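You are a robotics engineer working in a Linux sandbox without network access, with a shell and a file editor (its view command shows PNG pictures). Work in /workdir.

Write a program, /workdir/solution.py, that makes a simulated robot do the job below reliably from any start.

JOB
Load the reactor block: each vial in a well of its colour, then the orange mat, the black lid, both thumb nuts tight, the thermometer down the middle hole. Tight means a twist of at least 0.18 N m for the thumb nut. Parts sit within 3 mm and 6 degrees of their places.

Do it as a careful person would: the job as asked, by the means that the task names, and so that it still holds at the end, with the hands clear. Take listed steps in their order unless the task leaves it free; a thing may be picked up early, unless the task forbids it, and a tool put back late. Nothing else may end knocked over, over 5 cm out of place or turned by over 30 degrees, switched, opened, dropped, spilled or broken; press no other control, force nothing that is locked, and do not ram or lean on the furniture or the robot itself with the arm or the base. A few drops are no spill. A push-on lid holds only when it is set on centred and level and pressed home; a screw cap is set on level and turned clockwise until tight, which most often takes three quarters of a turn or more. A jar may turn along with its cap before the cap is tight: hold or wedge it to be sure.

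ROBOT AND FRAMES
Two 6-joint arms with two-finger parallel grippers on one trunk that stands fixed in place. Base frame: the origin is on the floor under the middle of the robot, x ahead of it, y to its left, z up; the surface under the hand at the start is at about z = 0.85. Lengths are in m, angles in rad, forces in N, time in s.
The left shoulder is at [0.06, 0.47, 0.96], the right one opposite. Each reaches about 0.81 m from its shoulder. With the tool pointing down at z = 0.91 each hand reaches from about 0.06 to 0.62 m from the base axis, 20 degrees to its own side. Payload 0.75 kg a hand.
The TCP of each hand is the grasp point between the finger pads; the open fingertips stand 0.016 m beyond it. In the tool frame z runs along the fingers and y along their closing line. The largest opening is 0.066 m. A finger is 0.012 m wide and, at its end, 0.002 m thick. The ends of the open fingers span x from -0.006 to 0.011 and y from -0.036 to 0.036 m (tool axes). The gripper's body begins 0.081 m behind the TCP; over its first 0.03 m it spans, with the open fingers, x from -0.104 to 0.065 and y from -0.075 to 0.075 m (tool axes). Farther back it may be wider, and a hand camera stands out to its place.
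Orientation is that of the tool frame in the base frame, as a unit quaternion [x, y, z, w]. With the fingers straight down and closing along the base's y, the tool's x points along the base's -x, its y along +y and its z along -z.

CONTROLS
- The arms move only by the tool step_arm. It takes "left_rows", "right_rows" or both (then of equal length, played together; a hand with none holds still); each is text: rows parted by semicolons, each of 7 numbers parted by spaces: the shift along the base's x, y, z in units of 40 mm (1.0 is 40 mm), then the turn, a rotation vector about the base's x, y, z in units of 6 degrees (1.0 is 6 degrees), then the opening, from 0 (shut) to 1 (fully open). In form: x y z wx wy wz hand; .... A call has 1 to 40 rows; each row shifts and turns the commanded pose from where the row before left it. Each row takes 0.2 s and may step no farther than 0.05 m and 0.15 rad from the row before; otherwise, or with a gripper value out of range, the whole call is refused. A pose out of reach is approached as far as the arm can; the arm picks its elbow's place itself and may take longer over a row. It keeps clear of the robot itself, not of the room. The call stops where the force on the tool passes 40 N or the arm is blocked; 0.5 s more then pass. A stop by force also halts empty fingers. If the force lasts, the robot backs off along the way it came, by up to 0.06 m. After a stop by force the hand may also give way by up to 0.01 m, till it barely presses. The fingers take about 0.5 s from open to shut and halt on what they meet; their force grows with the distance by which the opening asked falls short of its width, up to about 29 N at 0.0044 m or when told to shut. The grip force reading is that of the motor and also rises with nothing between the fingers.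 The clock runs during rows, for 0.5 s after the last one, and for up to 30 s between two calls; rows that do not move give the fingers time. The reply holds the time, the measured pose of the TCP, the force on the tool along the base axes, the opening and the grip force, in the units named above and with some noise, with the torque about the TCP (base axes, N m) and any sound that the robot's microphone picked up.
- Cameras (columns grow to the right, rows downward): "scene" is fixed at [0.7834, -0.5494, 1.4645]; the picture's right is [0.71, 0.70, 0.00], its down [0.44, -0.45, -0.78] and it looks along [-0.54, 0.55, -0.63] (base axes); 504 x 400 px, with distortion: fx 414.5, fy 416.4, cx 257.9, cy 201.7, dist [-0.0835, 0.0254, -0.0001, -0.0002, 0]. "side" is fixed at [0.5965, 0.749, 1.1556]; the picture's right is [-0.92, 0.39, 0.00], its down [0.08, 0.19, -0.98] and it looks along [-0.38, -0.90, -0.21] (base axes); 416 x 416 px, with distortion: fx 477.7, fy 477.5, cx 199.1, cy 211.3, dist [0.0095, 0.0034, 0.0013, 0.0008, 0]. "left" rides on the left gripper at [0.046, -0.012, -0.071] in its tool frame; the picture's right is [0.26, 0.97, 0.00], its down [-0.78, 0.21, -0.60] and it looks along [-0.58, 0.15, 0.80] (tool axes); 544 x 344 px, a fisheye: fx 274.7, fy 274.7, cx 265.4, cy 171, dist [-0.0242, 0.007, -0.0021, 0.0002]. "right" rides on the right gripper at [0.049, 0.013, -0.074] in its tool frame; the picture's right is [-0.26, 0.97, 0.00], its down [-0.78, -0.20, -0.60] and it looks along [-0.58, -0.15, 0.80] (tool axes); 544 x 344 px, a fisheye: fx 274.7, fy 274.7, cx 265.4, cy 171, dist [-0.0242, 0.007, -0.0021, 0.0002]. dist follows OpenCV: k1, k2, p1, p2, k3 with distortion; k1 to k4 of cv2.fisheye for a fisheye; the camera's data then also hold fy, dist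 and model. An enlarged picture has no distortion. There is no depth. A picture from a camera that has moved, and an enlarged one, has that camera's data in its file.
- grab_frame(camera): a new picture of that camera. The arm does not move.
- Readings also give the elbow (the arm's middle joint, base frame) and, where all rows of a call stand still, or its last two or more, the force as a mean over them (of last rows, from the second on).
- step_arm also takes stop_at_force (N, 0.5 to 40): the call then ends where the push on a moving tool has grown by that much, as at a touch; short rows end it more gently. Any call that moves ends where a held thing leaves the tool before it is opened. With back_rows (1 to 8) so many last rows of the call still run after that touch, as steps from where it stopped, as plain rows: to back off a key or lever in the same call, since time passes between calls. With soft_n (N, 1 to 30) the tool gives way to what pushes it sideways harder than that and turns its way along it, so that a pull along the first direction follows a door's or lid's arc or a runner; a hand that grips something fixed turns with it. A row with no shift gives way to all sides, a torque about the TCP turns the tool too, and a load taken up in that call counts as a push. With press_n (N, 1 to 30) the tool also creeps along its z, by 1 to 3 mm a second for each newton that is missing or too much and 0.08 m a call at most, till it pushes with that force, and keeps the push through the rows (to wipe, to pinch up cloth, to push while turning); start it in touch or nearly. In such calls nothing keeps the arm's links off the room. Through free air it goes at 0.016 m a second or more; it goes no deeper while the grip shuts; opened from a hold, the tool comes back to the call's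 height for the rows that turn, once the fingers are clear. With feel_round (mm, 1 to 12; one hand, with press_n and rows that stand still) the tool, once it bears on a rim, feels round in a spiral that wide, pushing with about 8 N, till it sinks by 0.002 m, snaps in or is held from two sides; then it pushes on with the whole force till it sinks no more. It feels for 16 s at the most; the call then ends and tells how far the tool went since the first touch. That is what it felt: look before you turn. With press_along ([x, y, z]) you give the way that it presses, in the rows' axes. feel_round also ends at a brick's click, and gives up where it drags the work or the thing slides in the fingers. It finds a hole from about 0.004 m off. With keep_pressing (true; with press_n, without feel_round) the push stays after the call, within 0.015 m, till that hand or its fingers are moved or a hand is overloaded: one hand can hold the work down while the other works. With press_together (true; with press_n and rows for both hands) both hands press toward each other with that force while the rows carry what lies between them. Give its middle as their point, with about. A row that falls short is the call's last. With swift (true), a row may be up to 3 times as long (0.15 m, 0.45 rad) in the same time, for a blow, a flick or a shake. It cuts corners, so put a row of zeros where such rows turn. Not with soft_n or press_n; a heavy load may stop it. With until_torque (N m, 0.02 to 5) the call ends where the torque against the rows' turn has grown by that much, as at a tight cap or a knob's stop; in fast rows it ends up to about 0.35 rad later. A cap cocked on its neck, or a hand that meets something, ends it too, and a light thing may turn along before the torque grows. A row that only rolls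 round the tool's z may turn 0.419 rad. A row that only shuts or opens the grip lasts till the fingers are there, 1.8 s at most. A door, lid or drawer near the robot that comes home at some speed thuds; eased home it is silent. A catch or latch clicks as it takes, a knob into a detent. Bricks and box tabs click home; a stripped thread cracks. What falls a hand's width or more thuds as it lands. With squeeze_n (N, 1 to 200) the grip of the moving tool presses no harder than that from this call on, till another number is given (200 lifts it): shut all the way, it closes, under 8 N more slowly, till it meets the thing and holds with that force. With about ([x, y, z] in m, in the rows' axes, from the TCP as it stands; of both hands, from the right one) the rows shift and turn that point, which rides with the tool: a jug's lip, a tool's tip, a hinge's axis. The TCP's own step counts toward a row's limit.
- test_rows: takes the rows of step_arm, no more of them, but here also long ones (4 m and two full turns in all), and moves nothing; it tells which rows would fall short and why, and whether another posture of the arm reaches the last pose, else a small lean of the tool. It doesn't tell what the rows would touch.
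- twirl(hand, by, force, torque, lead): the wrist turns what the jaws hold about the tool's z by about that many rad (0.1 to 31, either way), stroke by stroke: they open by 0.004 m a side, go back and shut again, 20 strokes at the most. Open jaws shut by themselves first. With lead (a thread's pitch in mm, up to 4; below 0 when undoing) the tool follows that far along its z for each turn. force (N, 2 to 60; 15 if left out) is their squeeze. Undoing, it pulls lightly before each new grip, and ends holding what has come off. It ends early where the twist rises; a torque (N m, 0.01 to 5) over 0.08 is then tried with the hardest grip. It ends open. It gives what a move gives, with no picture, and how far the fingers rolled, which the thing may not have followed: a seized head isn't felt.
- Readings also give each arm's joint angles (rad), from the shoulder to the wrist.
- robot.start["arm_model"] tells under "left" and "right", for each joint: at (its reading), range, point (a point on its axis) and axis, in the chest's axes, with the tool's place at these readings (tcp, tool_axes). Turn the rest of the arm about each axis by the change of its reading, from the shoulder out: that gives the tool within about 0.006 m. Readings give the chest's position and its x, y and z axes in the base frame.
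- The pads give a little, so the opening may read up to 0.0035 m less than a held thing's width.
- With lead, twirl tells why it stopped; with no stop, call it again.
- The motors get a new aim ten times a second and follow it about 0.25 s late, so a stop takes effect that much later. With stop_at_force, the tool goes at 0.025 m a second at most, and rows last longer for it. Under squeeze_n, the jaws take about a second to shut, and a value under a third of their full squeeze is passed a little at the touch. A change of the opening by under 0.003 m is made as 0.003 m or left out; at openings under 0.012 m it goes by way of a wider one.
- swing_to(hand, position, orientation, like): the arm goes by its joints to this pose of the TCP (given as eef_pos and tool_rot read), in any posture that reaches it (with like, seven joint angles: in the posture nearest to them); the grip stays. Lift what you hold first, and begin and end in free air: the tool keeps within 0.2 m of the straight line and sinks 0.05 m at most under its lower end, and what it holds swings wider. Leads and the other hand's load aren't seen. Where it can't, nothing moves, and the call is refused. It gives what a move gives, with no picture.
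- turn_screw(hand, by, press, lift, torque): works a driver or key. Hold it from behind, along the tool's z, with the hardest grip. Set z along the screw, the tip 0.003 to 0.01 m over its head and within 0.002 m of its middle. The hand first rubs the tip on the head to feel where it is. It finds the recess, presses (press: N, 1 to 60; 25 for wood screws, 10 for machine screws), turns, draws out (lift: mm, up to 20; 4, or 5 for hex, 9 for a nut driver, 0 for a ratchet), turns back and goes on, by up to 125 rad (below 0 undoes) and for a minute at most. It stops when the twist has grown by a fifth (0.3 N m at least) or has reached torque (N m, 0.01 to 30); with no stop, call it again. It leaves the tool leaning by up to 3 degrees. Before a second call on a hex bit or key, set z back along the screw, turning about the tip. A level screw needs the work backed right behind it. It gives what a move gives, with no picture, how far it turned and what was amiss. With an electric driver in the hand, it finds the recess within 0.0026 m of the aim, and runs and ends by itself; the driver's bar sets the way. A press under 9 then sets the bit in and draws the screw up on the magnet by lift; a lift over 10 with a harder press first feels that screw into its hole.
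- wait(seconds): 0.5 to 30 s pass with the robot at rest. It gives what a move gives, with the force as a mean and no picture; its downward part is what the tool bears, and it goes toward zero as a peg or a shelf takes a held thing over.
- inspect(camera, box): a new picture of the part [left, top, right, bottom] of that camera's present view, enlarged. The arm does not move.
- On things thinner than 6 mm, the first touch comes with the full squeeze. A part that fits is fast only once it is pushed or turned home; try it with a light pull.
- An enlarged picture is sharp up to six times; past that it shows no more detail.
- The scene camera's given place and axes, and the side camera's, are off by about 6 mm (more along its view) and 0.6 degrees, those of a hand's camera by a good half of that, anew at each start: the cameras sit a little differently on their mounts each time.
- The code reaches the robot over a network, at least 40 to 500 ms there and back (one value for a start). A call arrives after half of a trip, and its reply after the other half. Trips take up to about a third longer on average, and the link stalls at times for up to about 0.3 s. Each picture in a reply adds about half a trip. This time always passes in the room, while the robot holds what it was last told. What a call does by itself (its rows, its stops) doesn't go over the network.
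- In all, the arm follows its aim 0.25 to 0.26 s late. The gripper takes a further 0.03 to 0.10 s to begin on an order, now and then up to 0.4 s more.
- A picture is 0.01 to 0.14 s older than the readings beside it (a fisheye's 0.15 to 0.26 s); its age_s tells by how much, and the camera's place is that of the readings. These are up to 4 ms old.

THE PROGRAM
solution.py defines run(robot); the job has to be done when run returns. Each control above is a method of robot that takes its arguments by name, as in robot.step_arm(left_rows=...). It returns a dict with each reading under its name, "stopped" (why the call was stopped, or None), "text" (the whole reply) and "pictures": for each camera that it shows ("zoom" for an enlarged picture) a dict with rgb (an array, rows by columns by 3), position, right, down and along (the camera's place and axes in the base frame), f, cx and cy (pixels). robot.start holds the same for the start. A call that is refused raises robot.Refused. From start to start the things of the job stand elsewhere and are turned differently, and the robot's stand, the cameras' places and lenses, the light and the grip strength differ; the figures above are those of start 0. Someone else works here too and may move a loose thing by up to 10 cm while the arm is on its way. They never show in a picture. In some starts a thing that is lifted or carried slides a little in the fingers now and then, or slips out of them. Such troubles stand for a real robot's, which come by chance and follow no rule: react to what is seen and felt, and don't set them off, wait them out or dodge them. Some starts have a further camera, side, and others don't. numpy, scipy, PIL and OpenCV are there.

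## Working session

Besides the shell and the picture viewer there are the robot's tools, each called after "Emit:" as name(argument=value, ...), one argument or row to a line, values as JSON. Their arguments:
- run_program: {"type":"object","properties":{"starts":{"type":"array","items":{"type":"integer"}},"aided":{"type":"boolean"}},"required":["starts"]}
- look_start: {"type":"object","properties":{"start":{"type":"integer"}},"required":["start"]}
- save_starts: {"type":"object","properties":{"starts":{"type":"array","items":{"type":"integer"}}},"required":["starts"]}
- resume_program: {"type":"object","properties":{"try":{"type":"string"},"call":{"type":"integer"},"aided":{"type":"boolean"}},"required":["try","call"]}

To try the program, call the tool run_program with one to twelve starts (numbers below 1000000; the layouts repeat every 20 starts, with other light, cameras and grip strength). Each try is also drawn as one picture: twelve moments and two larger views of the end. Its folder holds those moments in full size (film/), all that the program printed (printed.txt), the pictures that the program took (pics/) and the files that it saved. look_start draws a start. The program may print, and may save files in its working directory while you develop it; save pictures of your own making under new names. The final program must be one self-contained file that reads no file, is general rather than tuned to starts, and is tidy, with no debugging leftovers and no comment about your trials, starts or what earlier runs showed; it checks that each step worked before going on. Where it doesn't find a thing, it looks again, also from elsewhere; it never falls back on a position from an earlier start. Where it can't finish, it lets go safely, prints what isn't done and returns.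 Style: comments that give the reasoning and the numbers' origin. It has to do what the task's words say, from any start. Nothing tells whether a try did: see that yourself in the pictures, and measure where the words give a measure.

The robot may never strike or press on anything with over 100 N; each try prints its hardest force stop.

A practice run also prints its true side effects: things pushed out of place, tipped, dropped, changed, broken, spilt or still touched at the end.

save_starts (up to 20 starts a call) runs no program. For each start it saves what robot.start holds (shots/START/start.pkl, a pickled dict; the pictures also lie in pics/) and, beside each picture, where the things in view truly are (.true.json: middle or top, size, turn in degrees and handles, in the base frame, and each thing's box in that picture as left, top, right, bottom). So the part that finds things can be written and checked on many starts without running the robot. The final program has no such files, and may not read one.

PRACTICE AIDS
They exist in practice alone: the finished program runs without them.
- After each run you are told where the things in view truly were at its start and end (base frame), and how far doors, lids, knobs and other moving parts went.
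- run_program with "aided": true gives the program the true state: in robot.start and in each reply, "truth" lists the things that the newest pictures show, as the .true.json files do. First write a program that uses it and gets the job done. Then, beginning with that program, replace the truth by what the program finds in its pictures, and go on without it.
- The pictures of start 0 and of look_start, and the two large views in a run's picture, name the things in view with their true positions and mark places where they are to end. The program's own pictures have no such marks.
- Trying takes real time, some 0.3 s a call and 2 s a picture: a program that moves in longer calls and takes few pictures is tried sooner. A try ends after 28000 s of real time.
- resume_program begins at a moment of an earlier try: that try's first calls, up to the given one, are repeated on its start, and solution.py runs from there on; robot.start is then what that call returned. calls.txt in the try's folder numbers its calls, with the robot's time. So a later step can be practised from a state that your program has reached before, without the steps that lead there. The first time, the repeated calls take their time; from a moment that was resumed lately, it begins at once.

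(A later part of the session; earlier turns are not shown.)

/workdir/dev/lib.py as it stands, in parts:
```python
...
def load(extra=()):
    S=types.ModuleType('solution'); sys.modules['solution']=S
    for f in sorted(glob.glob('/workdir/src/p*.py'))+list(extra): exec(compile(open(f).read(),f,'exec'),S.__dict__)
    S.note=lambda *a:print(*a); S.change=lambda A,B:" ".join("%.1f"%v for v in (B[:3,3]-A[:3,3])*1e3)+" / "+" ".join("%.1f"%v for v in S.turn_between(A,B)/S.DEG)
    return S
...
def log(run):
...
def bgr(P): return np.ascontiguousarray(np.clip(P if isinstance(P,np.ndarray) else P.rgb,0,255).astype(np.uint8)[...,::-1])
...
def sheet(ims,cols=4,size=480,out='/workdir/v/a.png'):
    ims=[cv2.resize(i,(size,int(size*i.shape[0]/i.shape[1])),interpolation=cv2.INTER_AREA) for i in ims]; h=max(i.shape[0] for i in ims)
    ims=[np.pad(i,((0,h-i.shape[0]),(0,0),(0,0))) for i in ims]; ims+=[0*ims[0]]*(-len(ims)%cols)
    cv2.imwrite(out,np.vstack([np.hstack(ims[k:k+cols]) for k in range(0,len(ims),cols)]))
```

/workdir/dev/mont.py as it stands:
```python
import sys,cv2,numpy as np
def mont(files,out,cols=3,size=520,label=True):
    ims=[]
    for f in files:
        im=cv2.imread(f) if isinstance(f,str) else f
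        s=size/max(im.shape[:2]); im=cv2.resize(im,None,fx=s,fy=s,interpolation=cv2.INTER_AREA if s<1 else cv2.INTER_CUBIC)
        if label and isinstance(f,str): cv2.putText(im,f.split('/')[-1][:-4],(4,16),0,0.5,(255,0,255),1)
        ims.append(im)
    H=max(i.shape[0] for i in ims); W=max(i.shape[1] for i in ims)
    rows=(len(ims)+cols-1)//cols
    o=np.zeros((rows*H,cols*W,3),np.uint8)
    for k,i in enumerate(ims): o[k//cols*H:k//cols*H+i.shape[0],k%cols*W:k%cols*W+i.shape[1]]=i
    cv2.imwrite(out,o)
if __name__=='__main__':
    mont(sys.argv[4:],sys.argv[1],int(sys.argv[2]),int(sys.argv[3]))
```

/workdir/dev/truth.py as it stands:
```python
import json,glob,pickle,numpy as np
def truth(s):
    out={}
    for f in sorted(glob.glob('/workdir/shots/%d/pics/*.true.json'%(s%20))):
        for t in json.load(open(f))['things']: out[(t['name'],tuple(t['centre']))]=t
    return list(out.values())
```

View /workdir/runs/026_start519/film.png

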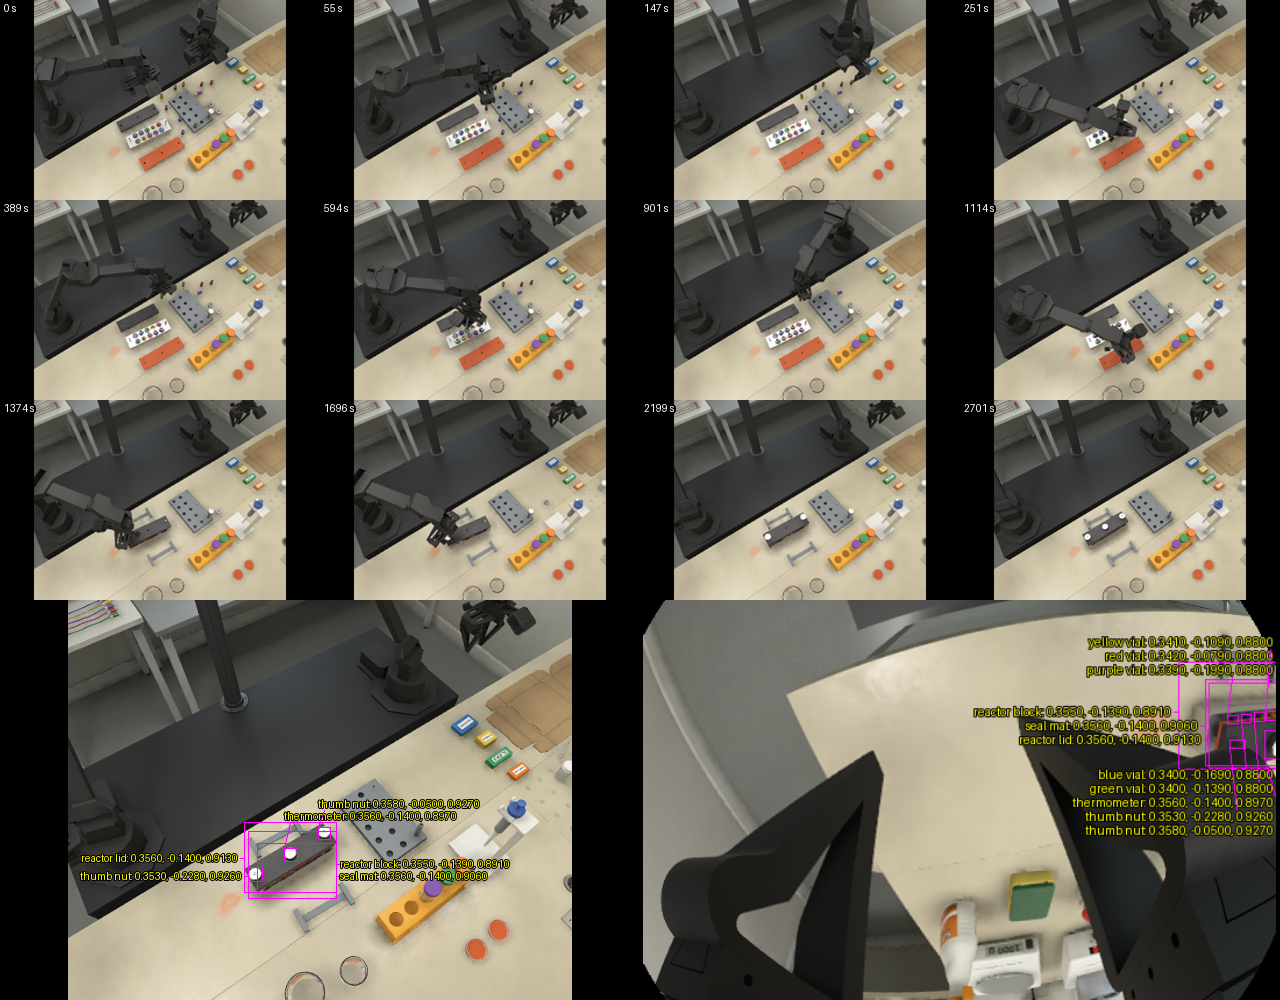

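```bash
cd /workdir; awk '/CHECKPOINT p10/{f=1} f' runs/026_start519/notes.txt | grep -v -E ' (aim|push|slide) ' | grep -v -E 'confirm .* (6|12|18|24|30) ' | cut -c1-170 | head -190
```

```text
584 1105 CHECKPOINT p10
584 1105 route orange mat right to goal cost 4.7 0.6 0.1 lean [5, 5]
590 1116 check orange mat 0.93 0.1 0.8 0.6 / -0.1 -0.1 -0.1
595 1127 grip orange mat 0.0577 20.0 -0.2 -0.9 -0.1 / -0.6 -0.3 -0.1
599 1131 load orange mat 0.9 -0.0 0.0 0.4 / 0.0 0.0 -0.0 pad [-1.1  0.   0.3] 0.9
603 1137 load orange mat 0.81 0.0 -0.0 0.1 / 0.4 0.0 0.0 pad [-1.1  0.   0.5] 0.81
606 1140 block 0.92 0.3 0.6 -0.6 / 0.1 0.1 -0.0
613 1154 rim 0 0.3 -0.7 -0.3 0.3 / -0.6 0.8 -0.1
622 1168 confirm orange mat 0 0.81 -0.5 -0.6 0.4 / 0.4 0.3 0.0
622 1168 CHECKPOINT p11
622 1168 route black lid right to goal cost 4.6 0.0 0.6 lean [1, 0]
626 1173 check black lid 0.92 -0.2 0.5 0.0 / -0.3 0.0 -0.0
631 1184 grip black lid 0.0577 33.4 0.1 0.3 -1.0 / 0.1 0.1 0.0
634 1187 load black lid 0.87 -0.4 -0.1 0.2 / -0.1 0.2 0.1 pad [-0.1  0.1  4.2] 0.87
638 1192 load black lid 0.81 0.4 -0.2 0.3 / -0.4 -0.3 -0.2 pad [0.4 0.3 4.4] 0.81
640 1194 block 0.7 0.1 -0.6 -0.6 / 0.1 0.2 -0.2
649 1211 rim 0 1.8 -0.6 0.8 1.8 / 0.0 0.3 0.3
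657 1224 confirm black lid 0 0.78 -0.9 0.3 0.6 / 0.3 0.8 0.1
657 1224 CHECKPOINT p12
664 1240 close thumb nut 0.93 1 [0.428 0.205 0.861]
664 1240 route thumb nut left to [0.26  0.012 0.85 ] cost 8.0 0.0 0.0 lean [0, 0]
668 1251 check thumb nut 0.77 0.0 0.1 -0.1 / 0.8 0.4 0.0
671 1257 grip thumb nut 0.0258 32.8 0.2 -0.0 -0.3 / -0.4 -0.0 -0.1
674 1260 load thumb nut 1.0 -0.1 0.2 -0.2 / 0.4 0.9 -0.0 pad [-0.1 -0.3  8.5] 1.0
680 1270 load thumb nut 1.0 -0.1 0.0 0.1 / -0.2 -0.3 0.0 pad [-0.2 -0.3  8.6] 1.0
683 1276   nudge 2.7 2.7
684 1277   nudge 2.7 2.7
685 1278 set down 2.7 0.5 -0.9 0.7 / -0.1 -0.2 -0.2
691 1285 check thumb nut 0.71 0.4 -1.0 1.1 / 0.6 -0.9 -0.0
691 1285 route thumb nut right to goal cost 4.0 0.0 0.0 lean [1, 0]
699 1308 check thumb nut 0.79 -0.8 -0.9 -1.0 / 0.1 -0.2 0.0
704 1318 grip thumb nut 0.0258 32.8 0.2 1.0 0.1 / 0.9 -0.5 -0.1
707 1321 load thumb nut 0.89 0.9 -0.9 -1.7 / 0.4 0.1 0.0 pad [-0.   0.1  7.4] 0.89
712 1335 load thumb nut 0.86 -0.4 -0.2 0.3 / 1.4 -2.7 0.0 pad [0.  0.1 7.7] 0.86
714 1336 mark 0.98 -0.1 -0.2 0.1 / 0.0 0.0 0.0 view [-13. -22.  28.]
716 1341 rim 0 -0.5 0.0 0.0 -0.5 / -0.7 0.8 -0.2
722 1348 confirm thumb nut 0 0.78 0.4 0.0 -0.2 / -1.0 0.6 -0.0
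722 1348 CHECKPOINT p13
722 1348 stroke right 23 0.0
726 1360 gauge 0.86 0.4 0.0 1.0 / -0.2 0.3 -0.0 925.1 []
730 1368 grip thumb nut 0.0258 33.3 -0.9 -0.2 -1.0 / -0.1 0.6 0.4
731 1374 turned 22 [-0.14  0.24  0.  ] [-1.1 -0.9  0.8] -0.7 -1.0 -1.8 / -0.2 0.4 0.2
735 1382 gauge 0.72 0.3 -0.1 -1.4 / -0.1 0.4 -0.0 923.7 []
740 1391 grip thumb nut 0.0241 33.0 -0.1 -0.3 -0.4 / 0.1 0.1 -0.0
741 1397 turned 22 [-0.11  0.34  0.  ] [ 6.4  4.7 -0.2] -0.4 -0.1 -1.1 / 0.0 -0.2 0.1
745 1406 gauge 0.82 -0.0 -0.1 -1.0 / -0.1 0.3 0.0 922.8 []
747 1413 strayed -0.3 1.9 -0.6 / 0.1 -0.2 0.6
748 1415 turned 22 [ 0.07 -0.14  0.01] [-0.8  0.8  0.1] -2.1 1.2 2.2 / 0.5 0.7 -0.2
753 1424 gauge 0.81 -3.3 -0.4 -0.5 / -0.1 0.3 0.0 922.2 []
756 1429 grip thumb nut 0.0249 33.3 -0.4 -0.1 1.1 / -0.1 -0.3 -0.3
757 1435 turned 22 [ 0.11 -0.39  0.06] [0.7 0.7 0.4] -0.2 0.4 0.4 / 0.2 -0.3 0.5
761 1443 gauge 0.76 -0.9 -0.3 -1.3 / -0.1 0.4 0.0 921.0 []
764 1448 grip thumb nut 0.0258 33.0 -0.8 -0.2 -0.7 / 0.0 0.1 0.2
765 1454 turned 22 [-0.09 -0.28  0.07] [-2.3 -1.2 -0.1] -0.8 -0.1 -1.5 / -0.0 -0.1 0.6
769 1462 gauge 0.76 -0.8 -0.3 -1.0 / -0.1 0.3 0.0 919.9 []
779 1488 close thumb nut 0.86 1 [0.479 0.211 0.861]
779 1488 route thumb nut left to [0.26  0.012 0.85 ] cost 8.8 0.1 0.0 lean [0, 0]
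783 1503 check thumb nut 0.46 -6.9 1.4 1.0 / -0.6 0.4 -0.0
786 1509 grip thumb nut 0.0 26.2 0.6 -0.4 -1.0 / 0.2 -0.2 -0.1
786 1509 TROUBLE the fingers missed the thumb nut
862 1630 find block 0.85 -1.0 -0.5 -0.2 / 0.0 0.1 0.0
862 1630 thermometer 0.9 1.6 -0.0 0.9 / 0.2 -1.1 -0.0
862 1630 fits thumb nut [(0.79, 1), (0.59, 0), (0.55, 0), (0.51, 0)]
869 1660 close thumb nut 0.92 1 [0.465 0.283 0.861]
869 1660 stroke right 23 0.0
875 1677 gauge 0.86 1.1 0.2 1.3 / -0.1 0.1 -0.0 921.0 []
878 1683 grip thumb nut 0.0255 32.9 0.1 0.2 -0.3 / -0.2 -0.0 0.3
879 1689 turned 22 [ 0.46 -0.12  0.  ] [-0.2 -0.7 -0.3] -0.3 0.2 -1.0 / -0.2 -0.0 0.2
883 1697 gauge 0.86 0.3 0.1 -2.0 / -0.2 0.4 0.0 919.1 []
892 1721 close thumb nut 0.95 1 [0.465 0.283 0.862]
892 1721 route thumb nut left to [0.26  0.012 0.85 ] cost 8.7 0.0 0.0 lean [0, 0]
896 1736 check thumb nut 0.81 0.0 -0.6 -0.9 / 0.4 -0.5 -0.0
899 1742 grip thumb nut 0.0241 33.1 1.5 -0.2 0.5 / -0.1 -0.3 -0.1
902 1745 load thumb nut 0.98 0.8 1.1 -0.4 / -0.6 0.5 -0.0 pad [0.7 0.6 9.1] 0.98
907 1754 load thumb nut 0.96 0.2 -0.1 -0.4 / -0.2 -0.0 0.0 pad [0.5 0.4 8.7] 0.96
910 1760   nudge 3.1 3.0
911 1762   nudge 3.0 3.0
912 1763 set down 3.0 1.0 -1.4 0.9 / -0.2 -0.2 -0.1
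916 1767 check thumb nut 0.77 0.9 -1.6 0.7 / 0.4 -0.3 -0.0
916 1767 route thumb nut right to goal cost 4.7 0.2 0.5 lean [10, 10]
922 1784 check thumb nut 0.78 -1.0 0.7 -0.5 / -0.2 -0.4 -0.0
926 1792 grip thumb nut 0.0241 33.0 -0.8 1.5 0.7 / 0.1 0.3 -0.0
929 1795 load thumb nut 0.87 -0.6 -1.1 -0.6 / 1.5 -2.7 -0.3 pad [-1.3  0.8  8.9] 0.87
934 1805 load thumb nut 0.91 0.0 -0.0 0.1 / 0.3 0.6 -0.0 pad [-1.2  0.8  9.1] 0.91
936 1806 mark 1.0 0.8 1.1 0.1 / -0.0 0.0 0.0 view [ 12. -22.  28.]
941 1816 rim 0 -0.4 -0.1 -0.7 -0.4 / -0.8 0.9 -0.2
948 1826 confirm thumb nut 0 0.74 -0.8 -0.7 0.8 / 0.9 -0.8 -0.0
948 1826 CHECKPOINT p14
948 1826 stroke right 23 0.0
953 1837 gauge 0.83 -0.6 -1.0 0.6 / 0.1 0.3 0.0 924.6 []
957 1844 grip thumb nut 0.0241 32.9 -0.3 -0.6 2.3 / 0.5 0.1 0.2
958 1850 turned 22 [ 0.25 -0.34  0.03] [-13.2 -14.8  -3.8] -1.2 -0.1 1.5 / 0.4 -0.0 0.0
962 1859 gauge 0.79 -1.0 -0.7 -0.2 / -0.1 0.2 0.0 924.4 []
964 1867 strayed -5.3 3.4 -0.3 / -0.1 -0.2 0.9
965 1868 turned 22 [ 0.06 -0.03 -0.02] [-5.1 -3.6  0.6] -3.4 3.5 0.9 / 0.5 1.1 0.3
970 1878 gauge 0.56 8.6 -0.8 -4.5 / 0.0 0.1 0.0 920.0 []
971 1881 CHECKPOINT down
971 1881 stroke right 23 0.0
976 1886 gauge 0.56 -1.1 0.8 0.4 / -0.1 -0.0 0.0 920.4 []
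979 1891 grip thumb nut 0.0 25.1 -0.4 0.5 0.9 / 0.0 -0.4 0.2
979 1891 TROUBLE the fingers missed the thumb nut
1056 2013 find block 0.21 -1.3 -1.8 0.8 / -0.1 0.1 -2.9
1056 2013 find block 0.58 -184.5 506.0 0.9 / -0.0 0.0 12.4
1056 2013 TROUBLE the block is nowhere to be seen
1130 2128 find block 0.22 -4.3 -1.5 -0.3 / 0.0 0.1 -0.6
1130 2128 find block 0.5 -184.9 502.8 0.2 / -0.0 0.0 12.4
1130 2128 TROUBLE the block is nowhere to be seen
1211 2249 find block 0.18 -2.2 -1.4 0.1 / -0.1 0.0 -1.4
1211 2249 find block 0.86 -15.9 -0.4 -0.0 / 0.0 0.1 8.1
1211 2249 thermometer 0.9 1.2 -0.3 0.9 / -0.0 -0.9 -0.0
1211 2249 CHECKPOINT down
1211 2249 stroke right 22 0.0
1217 2268 gauge 0.8 -0.6 -0.8 1.9 / 0.2 0.1 -0.0 922.3 []
1221 2276   nudge 2.3 -0.0
1222 2278 grip thumb nut 0.0244 33.3 -0.0 -0.4 -0.1 / -0.1 -0.4 -0.0
1223 2284 wring None -0.5 -0.0 -0.2 / 1.3 -0.0 -179.8 [-0.25  0.14  0.07]
1225 2287 stroke right 22 0.0
1229 2296 gauge 0.73 0.8 -0.3 0.7 / -0.0 0.1 0.0 919.8 []
1234 2306 grip thumb nut 0.0258 33.2 -0.5 -0.2 0.8 / 0.3 0.1 -0.0
1235 2312 wring None 0.6 0.2 -0.3 / 0.3 0.9 -179.5 [-0.46  0.06  0.1 ]
1237 2317 stroke right 22 0.0
1241 2326 gauge 0.79 -0.4 -0.7 -0.0 / 0.2 0.2 0.0 922.2 []
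1244 2331 grip thumb nut 0.0241 32.8 0.3 -0.5 0.4 / 0.4 0.0 -0.2
1245 2338 wring None -1.3 0.0 -0.5 / 0.1 0.9 -179.7 [-0.16 -0.01  0.04]
1247 2341 stroke right 22 0.0
1253 2352 gauge 0.76 0.5 -0.3 -0.4 / -0.1 0.2 0.0 919.4 []
1256 2358 grip thumb nut 0.0255 33.0 0.4 0.4 0.7 / 0.1 -0.2 0.3
1257 2366 wring stopped in row 21 (right hand): the torque grew by the amount asked; the commanded pose is now the measured one -1.1 -0.6 -0.5 / 0.3 0.1 -151.7 [ 0.23  0.
1261 2372 stroke right 22 0.0
1265 2380 gauge 0.79 -0.6 -0.4 -0.3 / 0.2 0.3 0.0 921.9 []
1268 2386 grip thumb nut 0.0241 33.3 -0.5 -0.4 1.2 / 0.0 0.1 0.1
1269 2394 wring None -1.9 0.3 -0.4 / -1.0 -0.3 -179.5 [0.01 0.03 0.04]
1271 2398 stroke right 22 0.0
1275 2407 gauge 0.82 -2.8 -0.7 -0.3 / 0.3 0.2 -0.0 921.5 []
1278 2412 grip thumb nut 0.0241 32.3 -1.0 -0.2 1.2 / 0.2 -0.4 -0.1
1279 2420 wring None -1.3 1.2 -0.1 / 0.3 0.1 -179.2 [ 0.19 -0.14  0.09]
1281 2424 stroke right 22 0.0
1285 2433 gauge 0.79 -3.6 0.1 -0.1 / 0.1 0.3 -0.0 921.5 []
1288 2439   nudge 2.2 -3.7
1290 2442   nudge 2.6 -0.6
1291 2444 grip thumb nut 0.0241 33.4 -0.1 0.0 -0.5 / -0.2 -0.1 0.2
1292 2451 wring None -1.0 0.3 -0.4 / -0.7 -0.4 -179.2 [0.13 0.02 0.18]
1294 2455 stroke right 22 0.0
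1301 2467 gauge 0.8 -1.4 -0.2 -0.7 / 0.2 0.3 0.0 920.7 []
1304 2473   nudge 2.0 0.4
1305 2474 grip thumb nut 0.0241 33.0 -0.5 0.7 0.4 / -0.0 -0.2 0.1
1306 2481 wring None -1.9 -0.9 -0.3 / -1.0 -1.3 -178.9 [ 0.13 -0.01  0.18]
1308 2485 stroke right 22 0.0
1312 2494 gauge 0.76 -1.6 -0.2 -0.7 / 0.1 0.4 0.0 920.0 []
1315 2501   nudge 3.2 -0.5
1316 2502 grip thumb nut 0.0241 33.6 -0.9 0.4 -0.5 / -0.2 0.1 0.3
1317 2508 wring stopped in row 14 (right hand): the torque grew by the amount asked; the commanded pose is now the measured one -0.2 -1.1 -0.5 / -0.6 -0.6 -92.5 [-0.3   0
1335 2530 stroke right 22 0.0
1340 2539 gauge 0.75 -1.3 -0.3 -0.1 / 0.1 0.4 0.0 920.0 []
1344 2547   nudge 3.4 -4.2
1346 2550 grip thumb nut 0.0246 33.0 -0.6 0.0 0.1 / 0.2 -0.1 0.2
1347 2552 wring stopped in row 4 (right hand): the torque grew by the amount asked; the commanded pose is now the measured one 0.6 -0.1 -0.1 / 0.1 -0.1 -17.7 [-0.27  0.28
1358 2567 stroke right 22 0.0
1365 2576 gauge 0.69 -0.1 -0.8 -0.9 / 0.1 0.2 0.0 918.5 []
1369 2584 grip thumb nut 0.0241 32.9 0.0 -0.4 -0.0 / -0.3 -0.2 0.0
1370 2585 wring stopped in row 3 (right hand): the torque grew by the amount asked; the commanded pose is now the measured one 0.4 0.5 0.0 / -0.0 -0.3 -4.6 [ 0.11  0.02 -
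1374 2591 stroke right 22 0.0
1380 2600 gauge 0.75 -1.1 -0.5 -0.2 / 0.1 0.3 0.0 919.7 []
1384 2607   nudge 2.5 -0.3
1385 2609 grip thumb nut 0.0252 32.5 -0.9 -0.2 -0.2 / 0.1 0.3 0.4
1386 2613 wring stopped in row 12 (right hand): the torque grew by the amount asked; the commanded pose is now the measured one 0.9 -1.3 -0.2 / 0.0 -0.1 -73.9 [-0.15  0.0
1390 2620 CHECKPOINT tight
1390 2620 route thermometer left to goal cost 14.0 2.6 7.4 lean [40, 40]
1395 2632 check thermometer 0.92 0.9 -0.9 -0.1 / -0.3 -0.8 -0.0
1399 2640 grip thermometer 0.0255 33.2 -0.3 -0.4 1.0 / -0.5 -0.6 -0.2
1402 2643 load thermometer 0.82 -1.1 -0.3 -0.1 / 0.3 0.1 -0.2 pad [-0.3  0.3 63.3] 0.82
1407 2652 load thermometer 0.89 0.6 -0.6 -0.7 / 0.4 0.6 -0.4 pad [-0.3  0.1 63.2] 0.89
1409 2653 mark 0.78 0.5 -2.0 0.4 / -0.0 -0.0 -0.0 view [-1. 41. 75.]
1416 2668 rim 0 -3.6 -0.7 0.2 -3.6 / 0.8 -0.0 -0.5
1421 2677   nudge 2.7 0.6
1427 2685 confirm thermometer 0 0.95 -0.0 0.2 -0.3 / 0.3 -0.5 0.0
1427 2685 CHECKPOINT p15
```

```bash
cd /workdir; for s in 501 505 509 520 523; do echo == $s; grep -v -E ' (aim|push|slide|fits) ' runs/026_start$s/notes.txt | grep -v -E 'confirm .* (6|12|18|24|30) ' | grep -B4 -A8 TROUBLE | cut -c1-150; done
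```

```text
== 501
530 915 route orange mat right to goal cost 8.2 3.9 0.3 lean [10, 10]
534 923 check orange mat 0.93 -0.3 0.8 0.5 / -0.1 -0.2 0.0
538 931   nudge 2.2 -0.2
539 933 grip orange mat 0.0578 15.7 -0.4 -0.6 -0.0 / 0.5 -0.0 -0.3
540 935 TROUBLE the right arm stopped: stopped in row 7 (right hand): the held thing left the tool; the commanded pose is now the measured one
615 1042 find block 0.89 0.5 0.3 -0.6 / 0.0 0.0 -0.1
615 1042 plate orange mat 0.95 2.8 -2.8 -1.4 / 0.2 0.8 2.1
615 1042 plate black lid 0.33 -8.7 -7.0 0.6 / -3.6 0.4 -1.0
615 1042 plate black lid 0.32 1.7 -0.7 1.8 / 0.2 0.0 1.7
615 1042 plate black lid 0.23 -1.3 -0.3 1.2 / -0.2 -0.8 1.6
615 1042 plate black lid 0.18 -4.9 -2.2 2.9 / -1.0 -1.2 -0.3
615 1042 thermometer 0.87 0.8 -0.0 0.9 / 0.1 -0.8 0.0
621 1072 close thumb nut 0.95 1 [0.255 0.149 0.86 ]
--
921 1549 check thumb nut 0.76 -0.7 0.3 -0.8 / -0.8 -0.1 -0.0
925 1556   nudge 2.3 0.5
926 1557 grip thumb nut 0.026 26.9 -1.6 0.4 0.4 / 0.2 0.2 0.2
930 1561 load thumb nut 0.86 0.6 2.0 -0.7 / -0.3 0.1 0.0 pad [0.4 1.1 8.8] 0.86
931 1563 TROUBLE the left arm stopped: stopped in row 7 (left hand): the held thing left the tool; the commanded pose is now the measured one
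1011 1672 find block 0.86 1.5 1.7 0.9 / 0.0 0.3 -0.8
1011 1672 thermometer 0.84 1.2 -0.2 0.7 / 0.1 -1.0 0.0
1018 1700 close thumb nut 0.97 1 [0.38  0.066 0.861]
1018 1700 stroke left 22 0.0
1023 1708 gauge 0.83 -0.3 -1.1 -0.0 / 0.4 0.2 -0.0 920.7 []
1026 1714   nudge 3.1 -0.9
1027 1715 grip thumb nut 0.0241 26.9 -0.4 -1.1 -1.0 / 0.1 0.2 -0.4
1028 1720 turned 21 [-0.18 -0.33  0.03] [-5.2  6.7 -0.2] -1.4 -0.9 -2.0 / -0.0 0.3 -0.4
== 505
828 1468 load thumb nut 0.98 0.2 -0.0 -0.2 / -0.0 -0.3 0.0 pad [ 0.4 -3.1  9. ] 0.98
831 1474   nudge 5.7 5.4
832 1475 set down 5.4 0.6 2.8 3.6 / -0.7 -0.5 0.7
836 1479 check thumb nut 0.44 3.4 2.4 -0.8 / 0.9 -0.2 -0.0
836 1479 TROUBLE the thumb nut isn't where it was
914 1585 find block 0.9 1.0 0.3 -0.1 / 0.1 0.1 -0.2
914 1585 thermometer 0.81 1.3 0.2 0.6 / 0.4 -0.9 0.0
921 1612 close thumb nut 0.76 1 [ 0.339 -0.159  0.861]
921 1612 stroke right 23 0.0
926 1620 gauge 0.71 -0.2 -0.3 0.8 / -0.1 0.3 0.0 920.2 []
929 1625 grip thumb nut 0.0254 22.6 -0.2 0.0 -0.2 / 0.0 -0.1 -0.0
930 1629 turned 10 [-0.36  0.36  0.05] [6.5 3.4 6.6] -0.5 -0.4 -0.7 / 0.2 -0.1 0.4
934 1634 gauge 0.79 -0.3 -0.3 -0.9 / -0.0 0.5 0.0 919.3 []
== 509
854 1464 gauge 0.69 -1.4 -1.3 -0.3 / 0.1 -0.2 0.0 920.0 []
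861 1479 close thumb nut 0.94 -1 [ 0.385 -0.027  0.858]
861 1479 route thumb nut right to [ 0.33  -0.173  0.863] cost 28.5 5.2 2.6 lean [50, 40]
867 1494 check thumb nut 0.44 0.9 0.2 -1.3 / 0.8 -0.4 0.0
867 1494 TROUBLE the thumb nut isn't where it was
949 1602 find block 0.89 0.2 -0.4 -0.3 / 0.1 0.2 -0.6
949 1602 thermometer 0.91 0.5 0.4 1.3 / 0.5 -0.6 -0.0
956 1629 close thumb nut 0.93 -1 [ 0.385 -0.027  0.857]
956 1629 stroke right 22 0.0
960 1636 gauge 0.77 -0.7 -0.8 0.5 / 0.1 0.2 0.0 920.2 []
963 1641 grip thumb nut 0.0255 25.3 -0.2 -0.6 -0.5 / -0.1 0.3 -0.1
964 1645 turned 10 [0.06 0.14 0.  ] [6.6 4.  0.4] -0.5 -0.4 -0.9 / 0.4 -0.2 -0.1
968 1651 gauge 0.75 -1.1 -0.8 -1.0 / 0.0 -0.2 -0.0 919.2 []
== 520
609 1024 block 1.0 -0.2 -0.0 -0.3 / -0.0 -0.0 0.1
613 1031 rim 0 0.7 0.7 0.3 0.7 / -0.1 0.8 -0.2
621 1043 confirm green vial 0 1.0 -0.4 -0.5 1.0 / 0.2 0.1 0.0
621 1043 CHECKPOINT p9
621 1043 TROUBLE the blue vial is nowhere to be seen
698 1146 find block 0.87 0.3 -0.7 -0.4 / 0.1 0.0 -0.0
698 1146 plate orange mat 0.95 4.0 1.2 -0.5 / 0.0 0.8 -0.9
698 1146 plate black lid 0.94 0.8 -5.4 -0.3 / 0.8 -2.1 0.4
698 1146 thermometer 0.86 1.1 -0.3 0.5 / 0.1 -0.7 -0.0
705 1179 close thumb nut 0.95 1 [0.351 0.101 0.879]
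711 1190 close thumb nut 0.94 1 [0.353 0.151 0.861]
711 1190 route blue vial left to [0.252 0.007 0.85 ] cost 9.5 0.0 0.0 lean [1, 0]
715 1201 check blue vial 0.94 -0.6 0.9 -1.4 / -0.6 0.3 0.0
== 523
831 1644 set down 2.1 2.0 0.2 0.1 / -0.2 -0.1 0.2
835 1649 check thumb nut 0.78 2.2 0.3 -0.3 / -0.1 0.2 0.0
835 1649 route thumb nut right to goal cost 4.1 0.0 0.1 lean [0, 0]
842 1672 check thumb nut 0.0 -7.8 4.2 3.9 / -0.4 0.7 -0.0
842 1672 TROUBLE the thumb nut isn't where it was
925 1807 find block 0.87 1.1 -2.4 -0.7 / -0.0 0.1 -0.6
925 1807 thermometer 0.91 1.0 0.4 1.0 / 0.5 -0.9 0.0
931 1831 close thumb nut 0.97 1 [0.247 0.059 0.861]
931 1831 stroke right 22 0.0
937 1851 gauge 0.71 -0.2 1.7 0.8 / -0.0 0.3 0.0 919.8 []
947 1878 close thumb nut 0.98 1 [0.247 0.059 0.861]
947 1878 route thumb nut right to goal cost 4.7 0.2 0.5 lean [10, 10]
952 1894 check thumb nut 0.71 -0.3 0.5 -0.3 / 0.3 -0.1 0.0
```

```bash
cd /workdir; grep -v -E ' (push|fits) ' runs/026_start512/notes.txt | grep -v -E 'confirm .* (6|12|18|24|30) ' | awk '/CHECKPOINT p12/{f=1} /CHECKPOINT p14/{f=0} f' | grep -v ' aim ' | cut -c1-150 | head -120
```

```text
708 1381 CHECKPOINT p12
719 1404 close thumb nut 0.98 1 [0.525 0.017 0.88 ]
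719 1404 route thumb nut right to goal cost 11.0 2.7 4.3 lean [30, 30]
725 1425 check thumb nut 0.68 0.9 0.6 -1.0 / -0.6 -0.0 -0.0
733 1441 grip thumb nut 0.0244 27.9 0.1 0.9 1.4 / 0.1 -0.8 0.1
737 1445 load thumb nut 0.98 -0.0 0.5 -0.4 / -0.6 0.2 0.4 pad [ 0.7  0.8 10.1] 0.98
742 1457 load thumb nut 1.0 -0.1 0.1 0.4 / -0.0 -0.1 0.0 pad [ 0.5  0.5 10.4] 1.0
744 1459 mark 0.67 -1.7 2.8 -0.2 / 0.0 0.0 -0.0 view [-22.  12.  28.]
750 1473   nudge 6.9 6.9
751 1474 rim 0 6.9 -0.9 -0.3 7.0 / -1.6 0.6 -0.1
755 1479 load thumb nut 1.0 -0.0 -0.0 0.1 / 0.0 0.0 -0.0 pad [ 0.5  0.5 10.5] 1.0
757 1481 mark 0.69 -0.1 -0.2 -0.2 / 0.0 0.0 0.0 view [-22.  12.  28.]
765 1498   nudge 6.9 6.7
766 1499 rim 1 6.7 -0.0 0.4 6.9 / -0.8 -0.2 0.4
771 1505 load thumb nut 1.0 0.0 0.0 -0.2 / 0.1 -0.3 -0.1 pad [ 0.7  0.6 10.3] 1.0
773 1507 mark 0.67 0.0 0.0 -0.2 / 0.0 0.0 0.0 view [-22.  13.  29.]
778 1518   nudge 7.1 7.0
779 1519 rim 2 7.0 0.2 0.2 7.2 / -0.7 0.0 0.0
783 1524 load thumb nut 1.0 -0.1 -0.0 0.1 / 0.0 -0.1 -0.0 pad [ 0.6  0.5 10.3] 1.0
785 1526 mark 0.69 0.1 -0.2 -0.2 / 0.0 0.0 -0.0 view [-22.  12.  28.]
791 1539   nudge 7.5 7.4
792 1540 rim 3 7.4 0.5 0.2 7.5 / -0.7 -0.2 0.1
796 1545 load thumb nut 1.0 -0.0 -0.0 0.1 / 0.0 0.0 -0.0 pad [ 0.5  0.5 10.4] 1.0
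798 1547 mark 0.69 -0.2 -0.5 -0.1 / 0.0 0.0 0.0 view [-22.  12.  28.]
802 1556   nudge 7.6 7.6
803 1557 rim 4 7.6 0.4 0.1 7.6 / -0.1 -0.0 0.2
807 1562 load thumb nut 1.0 -0.0 -0.0 -0.0 / 0.1 -0.1 -0.0 pad [ 0.5  0.5 10.4] 1.0
810 1565 mark 0.62 0.1 0.2 -0.1 / 0.0 0.0 0.0 view [-22.  12.  29.]
814 1574   nudge 7.7 7.6
815 1576 rim 5 7.6 -2.1 -1.1 8.8 / -1.1 0.6 -0.4
819 1580 load thumb nut 1.0 -0.0 -0.0 0.1 / 0.0 0.0 -0.0 pad [ 0.5  0.5 10.4] 1.0
821 1582 mark 0.57 0.1 -0.1 -0.1 / -0.0 -0.0 0.0 view [-22.  12.  28.]
825 1591   nudge 7.7 7.7
826 1592 rim 6 7.7 0.1 0.7 7.8 / -0.2 -0.3 0.0
830 1597 load thumb nut 1.0 -0.0 0.0 -0.1 / 0.0 -0.1 -0.0 pad [ 0.5  0.5 10.3] 1.0
832 1599 mark 0.69 0.0 -0.2 -0.1 / 0.0 -0.0 -0.0 view [-22.  13.  29.]
838 1613   nudge 8.1 6.9
839 1615   nudge 6.9 6.3
840 1616 rim 7 6.3 1.8 1.0 6.7 / -0.7 -0.1 0.7
841 1618 TROUBLE the thumb nut doesn't go in
848 1636   nudge 2.4 2.5
849 1638   nudge 2.5 2.2
849 1638 set down 2.2 0.0 1.3 0.2 / 0.2 -0.2 0.2
921 1757 find block 0.9 1.1 -1.4 0.9 / 0.0 0.2 -0.2
921 1757 thermometer 0.89 0.4 0.0 1.1 / 0.3 -0.6 -0.0
929 1783 close thumb nut 0.87 1 [0.287 0.012 0.862]
935 1796 close thumb nut 0.9 1 [0.41  0.038 0.879]
942 1809 close thumb nut 0.94 1 [0.287 0.012 0.861]
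942 1809 route thumb nut right to goal cost 4.1 0.1 0.0 lean [0, 0]
948 1831 check thumb nut 0.77 -0.4 -0.1 -1.6 / 0.1 -1.0 -0.0
952 1839 grip thumb nut 0.0244 27.7 0.2 -0.7 0.8 / -0.2 -1.0 0.1
955 1842 load thumb nut 0.88 0.4 1.1 -0.8 / -1.1 0.5 -0.0 pad [-0.2 -0.1  9. ] 0.88
961 1862 load thumb nut 0.98 -0.2 -0.3 -0.2 / 2.5 -1.6 0.0 pad [-0.4 -0.   8.9] 0.98
963 1864 mark 0.86 -0.0 -0.3 0.1 / -0.0 0.0 0.0 view [-13. -22.  29.]
967 1873 rim 0 0.5 -0.8 -0.5 0.5 / -0.3 0.6 0.4
968 1875   slide 0 1.6 -0.5 -0.4 1.6 / 0.1 -0.4 0.0
973 1882 confirm thumb nut 0 0.79 -0.0 -0.2 -0.1 / -1.2 -0.5 0.0
973 1882 CHECKPOINT p13
973 1882 stroke right 22 0.0
977 1893 gauge 0.83 -0.7 -0.4 0.2 / 0.0 0.1 0.0 924.4 []
981 1901 grip thumb nut 0.0242 28.3 0.2 -0.4 -0.6 / 0.5 -0.1 0.1
982 1907 strayed -1.4 0.8 -0.0 / -0.2 0.2 0.2
983 1909 turned 21 [-0.04  0.47  0.07] [ 2.4  1.4 -1.1] 0.0 0.8 -1.0 / 0.4 -0.2 0.3
988 1918 gauge 0.76 -0.6 -0.1 -0.9 / 0.0 -0.2 -0.0 923.6 []
991 1923 grip thumb nut 0.0242 28.2 -1.2 0.0 1.5 / 0.1 0.1 0.2
992 1929 turned 21 [ 0.14 -0.18 -0.04] [-5.6 -2.9  0.3] -1.9 -0.8 0.5 / -0.0 -0.1 0.4
996 1937 gauge 0.72 -1.1 -0.3 -0.9 / 0.0 0.3 -0.0 922.7 []
998 1945 strayed -1.1 1.2 0.0 / -0.1 -0.2 0.6
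999 1947 turned 21 [-0.1   0.33 -0.02] [4.3 1.  0.4] 0.2 0.9 0.4 / 0.1 0.7 -0.6
1004 1957 gauge 0.76 -0.8 0.0 -0.9 / 0.1 -0.0 -0.0 921.8 []
1008 1964 grip thumb nut 0.0242 28.1 -0.0 -0.0 -2.0 / -0.1 0.1 -0.2
1009 1969 strayed -2.6 -0.0 -0.7 / -0.1 -0.1 0.4
1010 1971 turned 21 [-0.1   0.12  0.07] [-2.   0.4  0.2] -1.7 0.1 -2.6 / -0.2 0.6 -0.1
1015 1981 gauge 0.81 -3.1 -0.7 -0.8 / 0.2 -0.1 -0.0 921.0 []
1020 1990 grip thumb nut 0.0242 28.3 -0.2 0.3 1.9 / 0.0 -0.5 -0.0
1021 1996 turned 21 [ 0.11 -0.19  0.02] [-9.1 -2.   0.2] -0.4 0.1 0.6 / -0.0 -0.8 0.2
1025 2004 gauge 0.78 -0.2 -0.0 -1.0 / -0.0 -0.1 0.0 920.0 []
1037 2033 close thumb nut 0.89 1 [0.41  0.038 0.879]
1037 2033 route thumb nut right to goal cost 7.0 1.1 1.9 lean [20, 20]
1043 2049 check thumb nut 0.76 0.4 0.6 -0.3 / 1.1 -1.1 -0.0
1047 2057 grip thumb nut 0.0255 28.5 0.8 -0.1 2.2 / -0.1 -0.3 0.2
1050 2060 load thumb nut 0.93 0.1 -0.9 0.3 / 0.6 1.9 -0.2 pad [-0.   0.  11.5] 0.93
1056 2071 load thumb nut 0.98 0.2 0.1 -0.4 / -0.2 0.4 0.1 pad [ 0.1  0.2 11.2] 0.98
1058 2073 mark 0.93 0.2 -0.7 -0.1 / 0.0 -0.0 -0.0 view [21. 13. 29.]
1063 2084 rim 0 -1.4 -0.4 0.3 -1.4 / -0.5 0.8 -0.2
1064 2086   slide 0 1.9 -0.4 0.5 1.9 / 0.1 -0.3 0.4
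1069 2093 confirm thumb nut 0 0.57 -0.2 0.9 0.1 / -0.7 -0.3 0.0
```

```bash
cd /workdir; cat dev/k1.py dev/k3.py dev/g2.py; (ls runs | grep ^026_ | OMP_NUM_THREADS=1 timeout 1500 xargs -P2 -n1 python3 dev/replay.py > /tmp/replay.out 2>&1 &); head -50 runs/026_start520/notes.txt | cut -c1-160
```

```text
from lib import *
S=load(); run=sys.argv[1]; calls=[int(c) for c in sys.argv[2:]]
R=fits(run); ims=[]
for c in calls:
    rs=[r for r in R if r['call']==c]
    if not rs: print('none',c); continue
    r=max(rs,key=lambda r:r['support']); ims.append(show(S,r))
    print(c,r['who'],r['name'],(r['T'][:3,3]*1e3).round(1),'axis',r['T'][:3,2].round(3),[(t['name'],t['centre'],t.get('tilt')) for t in r['truth'] or [] if t['name'] in(r['name'],'reactor block')])
sheet(ims,3 if len(ims)<=6 else 4,544 if len(ims)<=6 else 450)
from lib import *
S=load(); ims=[]; C={}
for a in sys.argv[1:]:
    run,c=a.split(':'); run=run if '_' in run else '023_start'+run
    R=C.setdefault(run,None) or fits(run); C[run]=R
    r=max((r for r in R if r['call']==int(c)),key=lambda r:r['support']); ims.append(show(S,r))
n=len(ims); sheet(ims,2 if n<=4 else 3 if n<=6 else 4,800 if n<=4 else 544 if n<=6 else 450)
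from lib import *
S=load(); run=sys.argv[1]; L=log(run); ims=[]
for a in sys.argv[2:]:
    lo,hi=(map(int,a.split('-')) if '-' in a else (int(a),int(a)))
    for i in range(lo,hi+1):
        for c,p in L[i][2]['pictures'].items():
            if L[i][0]!='step_arm':
                im=bgr(p['rgb']); cv2.putText(im,str(i),(4,24),0,.8,(0,0,255),2); ims.append(im)
sheet(ims,4,420)
69 97 cal [[9, 6], [4, 7]] [0.18 0.21 0.32] 0.13
69 97 find block 0.97 0.1 0.0 -0.1 / 0.0 0.0 0.0
69 97 plate orange mat 0.95 0.9 -1.7 -0.3 / -0.0 0.9 3.0
69 97 plate black lid 0.92 0.7 -2.2 -0.3 / 0.9 -3.1 0.4
69 97 thermometer 0.87 1.6 -0.1 0.6 / 0.2 -1.1 -0.0
69 97 fits red vial [(0.87, 1), (0.67, 1)]
69 97 fits yellow vial [(0.87, 1), (0.8, 1), (0.46, 1), (0.41, 0)]
69 97 fits green vial [(0.83, 1), (0.74, 1)]
69 97 fits blue vial [(0.82, 1), (0.79, 1), (0.54, 1), (0.3, 1)]
75 135 close blue vial 0.27 0 [0.249 0.212 0.857]
75 135 fits purple vial [(0.83, 1), (0.72, 1)]
75 135 fits thumb nut [(0.9, 1), (0.83, 1), (0.67, 0), (0.55, 1)]
82 158 close thumb nut 0.98 1 [0.351 0.101 0.879]
88 169 close thumb nut 0.9 1 [0.353 0.151 0.862]
159 265 find block 0.96 0.0 0.0 0.0 / 0.0 0.0 0.0
159 265 fits blue vial [(0.85, 1), (0.84, 1), (0.77, 1)]
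228 370 find block 0.95 0.1 -0.1 0.0 / 0.0 0.0 -0.0
228 370 fits blue vial [(0.91, 1), (0.83, 1), (0.63, 1)]
228 370 route purple vial right to goal cost 4.1 0.1 0.0 lean [1, 0]
235 404 check purple vial 0.94 -1.4 -0.7 -0.7 / -0.3 1.5 0.0
236 406   aim 0 [[-0.3, 1.5], [-0.3, 1.4]] 16.6 q3 1.14
237 408   aim 1 [[0.5, 0.7], [0.4, 0.7]] 16.8 q3 1.15
239 411 grip purple vial 0.0136 20.2 0.2 0.5 1.5 / 0.5 -0.0 -0.2
242 414 load purple vial 1.0 0.1 -0.8 0.1 / 0.4 0.4 -0.0 pad [ 0.6  0.1 38.6] 1.0
248 428 load purple vial 1.0 0.0 0.0 -0.1 / 0.0 -0.0 -0.0 pad [ 0.5  0.1 38.5] 1.0
250 429 block 1.0 0.3 -0.4 0.7 / 0.0 -0.1 0.2
251 430   aim 0 [[-0.4, -1.7]] 7.1 q3 1.4
252 432   aim 1 [[0.4, -0.0]] 7.1 q3 1.4
253 434 rim 0 0.7 -0.7 -0.8 0.7 / -0.6 0.6 -0.1
254 436   slide 10 -0.7 -0.1 -0.1 -0.7 / 0.3 0.1 0.4
255 438   slide 0 0.6 -0.5 -0.6 0.6 / -0.2 -0.0 -0.1
261 445 confirm purple vial 0 0.96 -0.1 -0.1 0.5 / 0.0 0.1 0.0
261 445 confirm purple vial 6 0.96 -0.1 0.2 2.0 / -0.6 -0.0 0.0
261 445 confirm purple vial 12 0.62 0.2 0.2 8.7 / -1.2 0.1 -0.0
261 445 confirm purple vial 18 0.22 -0.1 0.1 20.9 / 1.5 -0.3 -0.0
261 445 confirm purple vial 24 0.62 -0.3 -0.3 23.1 / 0.5 -2.0 0.0
261 445 confirm purple vial 30 0.7 0.0 -0.6 27.5 / -0.6 -0.4 -0.0
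261 445 CHECKPOINT p1
261 445 route red vial right to goal cost 5.1 0.6 0.5 lean [12, 10]
265 453 check red vial 1.0 -0.6 0.5 0.5 / -0.1 1.7 0.0
266 455   aim 0 [[2.2, 1.4], [2.1, 1.3]] 13.0 q3 1.01
267 456   aim 1 [[-1.2, -0.1], [-1.1, -0.0]] 14.5 q3 1.01
268 458   aim 2 [[0.6, -0.3], [0.6, -0.2]] 14.9 q3 1.01
270 462   nudge 2.2 -0.4
271 463 grip red vial 0.0136 20.4 -0.1 0.2 -0.3 / 0.3 -0.2 -0.2
274 466 load red vial 1.0 -0.1 -0.5 0.1 / 1.0 0.3 -0.2 pad [-0.1 -0.1 36.8] 1.0
279 476 load red vial 1.0 -0.1 0.1 0.7 / -0.2 0.3 0.0 pad [-0.5 -0.3 37.5] 1.0
281 477 block 0.98 -0.2 -0.3 -0.2 / 0.1 -0.0 -0.1
282 479   aim 0 [[1.3, 0.1]] 8.2 q3 1.35
283 480   aim 1 [[-0.7, -1.0]] 8.2 q3 1.35
```

```bash
cd /workdir; cat > dev/g5.py <<'EOF'
from lib import *
S=load(); ims=[]; C={}
for a in sys.argv[1:]:
    run,c=a.split(':'); L=C.get(run) or log('026_start'+run if '_' not in run else run); C[run]=L
    lo,hi=(map(int,c.split('-')) if '-' in c else (int(c),int(c)))
    for i in range(lo,hi+1):
        for c,p in L[i][2]['pictures'].items():
            if L[i][0]!='step_arm':
                im=bgr(p['rgb']); cv2.putText(im,run[-3:]+' '+str(i),(4,24),0,.8,(0,0,255),2); ims.append(im)
sheet(ims,4,420)
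EOF
timeout 100 python3 dev/g5.py 520:70-75 505:836 505:915-921 509:867 519:783 519:962-976 && echo ok
```

```text
ok
```

View /workdir/v/a.png

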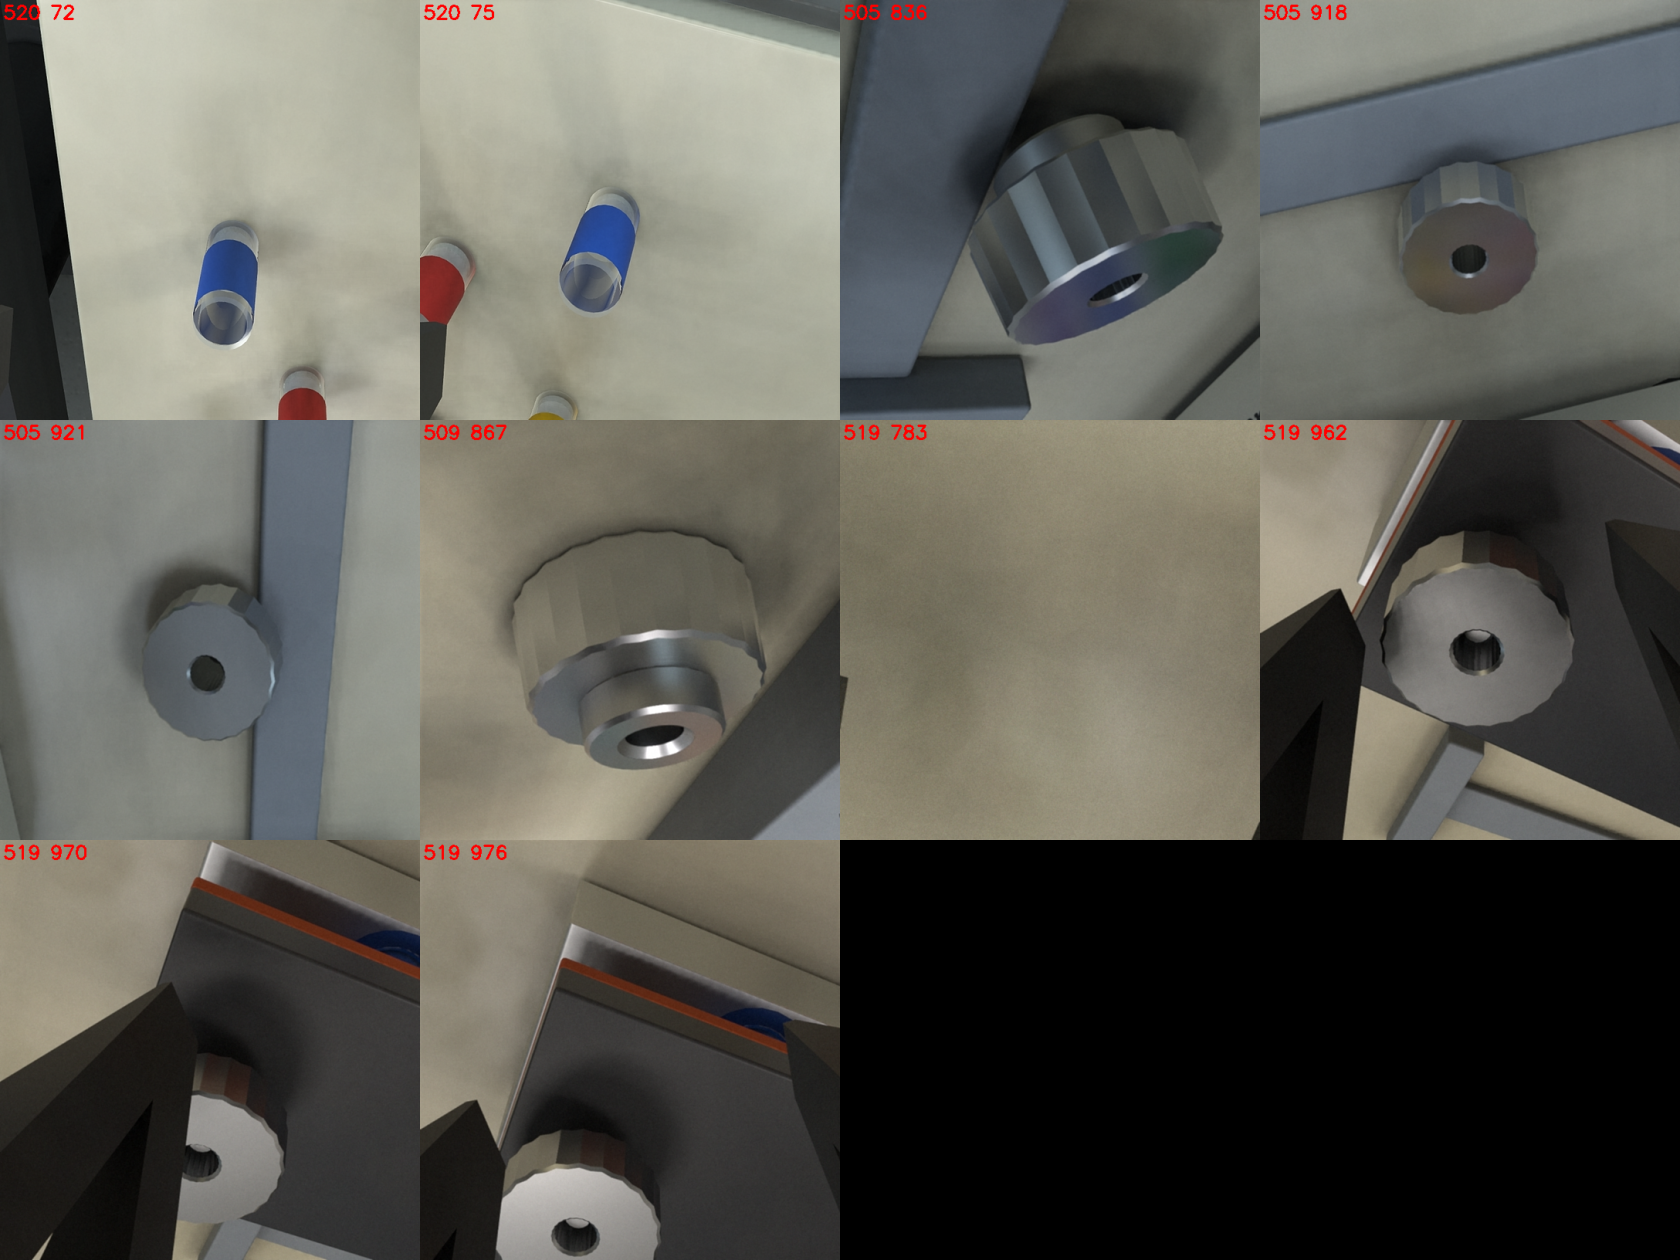

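```bash
cd /workdir; for i in $(seq 55); do pgrep -f dev/replay.py >/dev/null || break; sleep 10; done; cat /tmp/replay.out
```

```text
026_start502 212 1036 1037
026_start501 226 1298 1299
026_start505 241 1257 1258
026_start509 270 1328 1329
026_start512 225 1316 1317
026_start513 218 1106 1107
026_start516 219 1077 1078
026_start519 218 1435 1436
026_start520 217 1237 1238
026_start523 216 1209 1210
026_start524 218 1101 1102
026_start538 238 1371 1372
```

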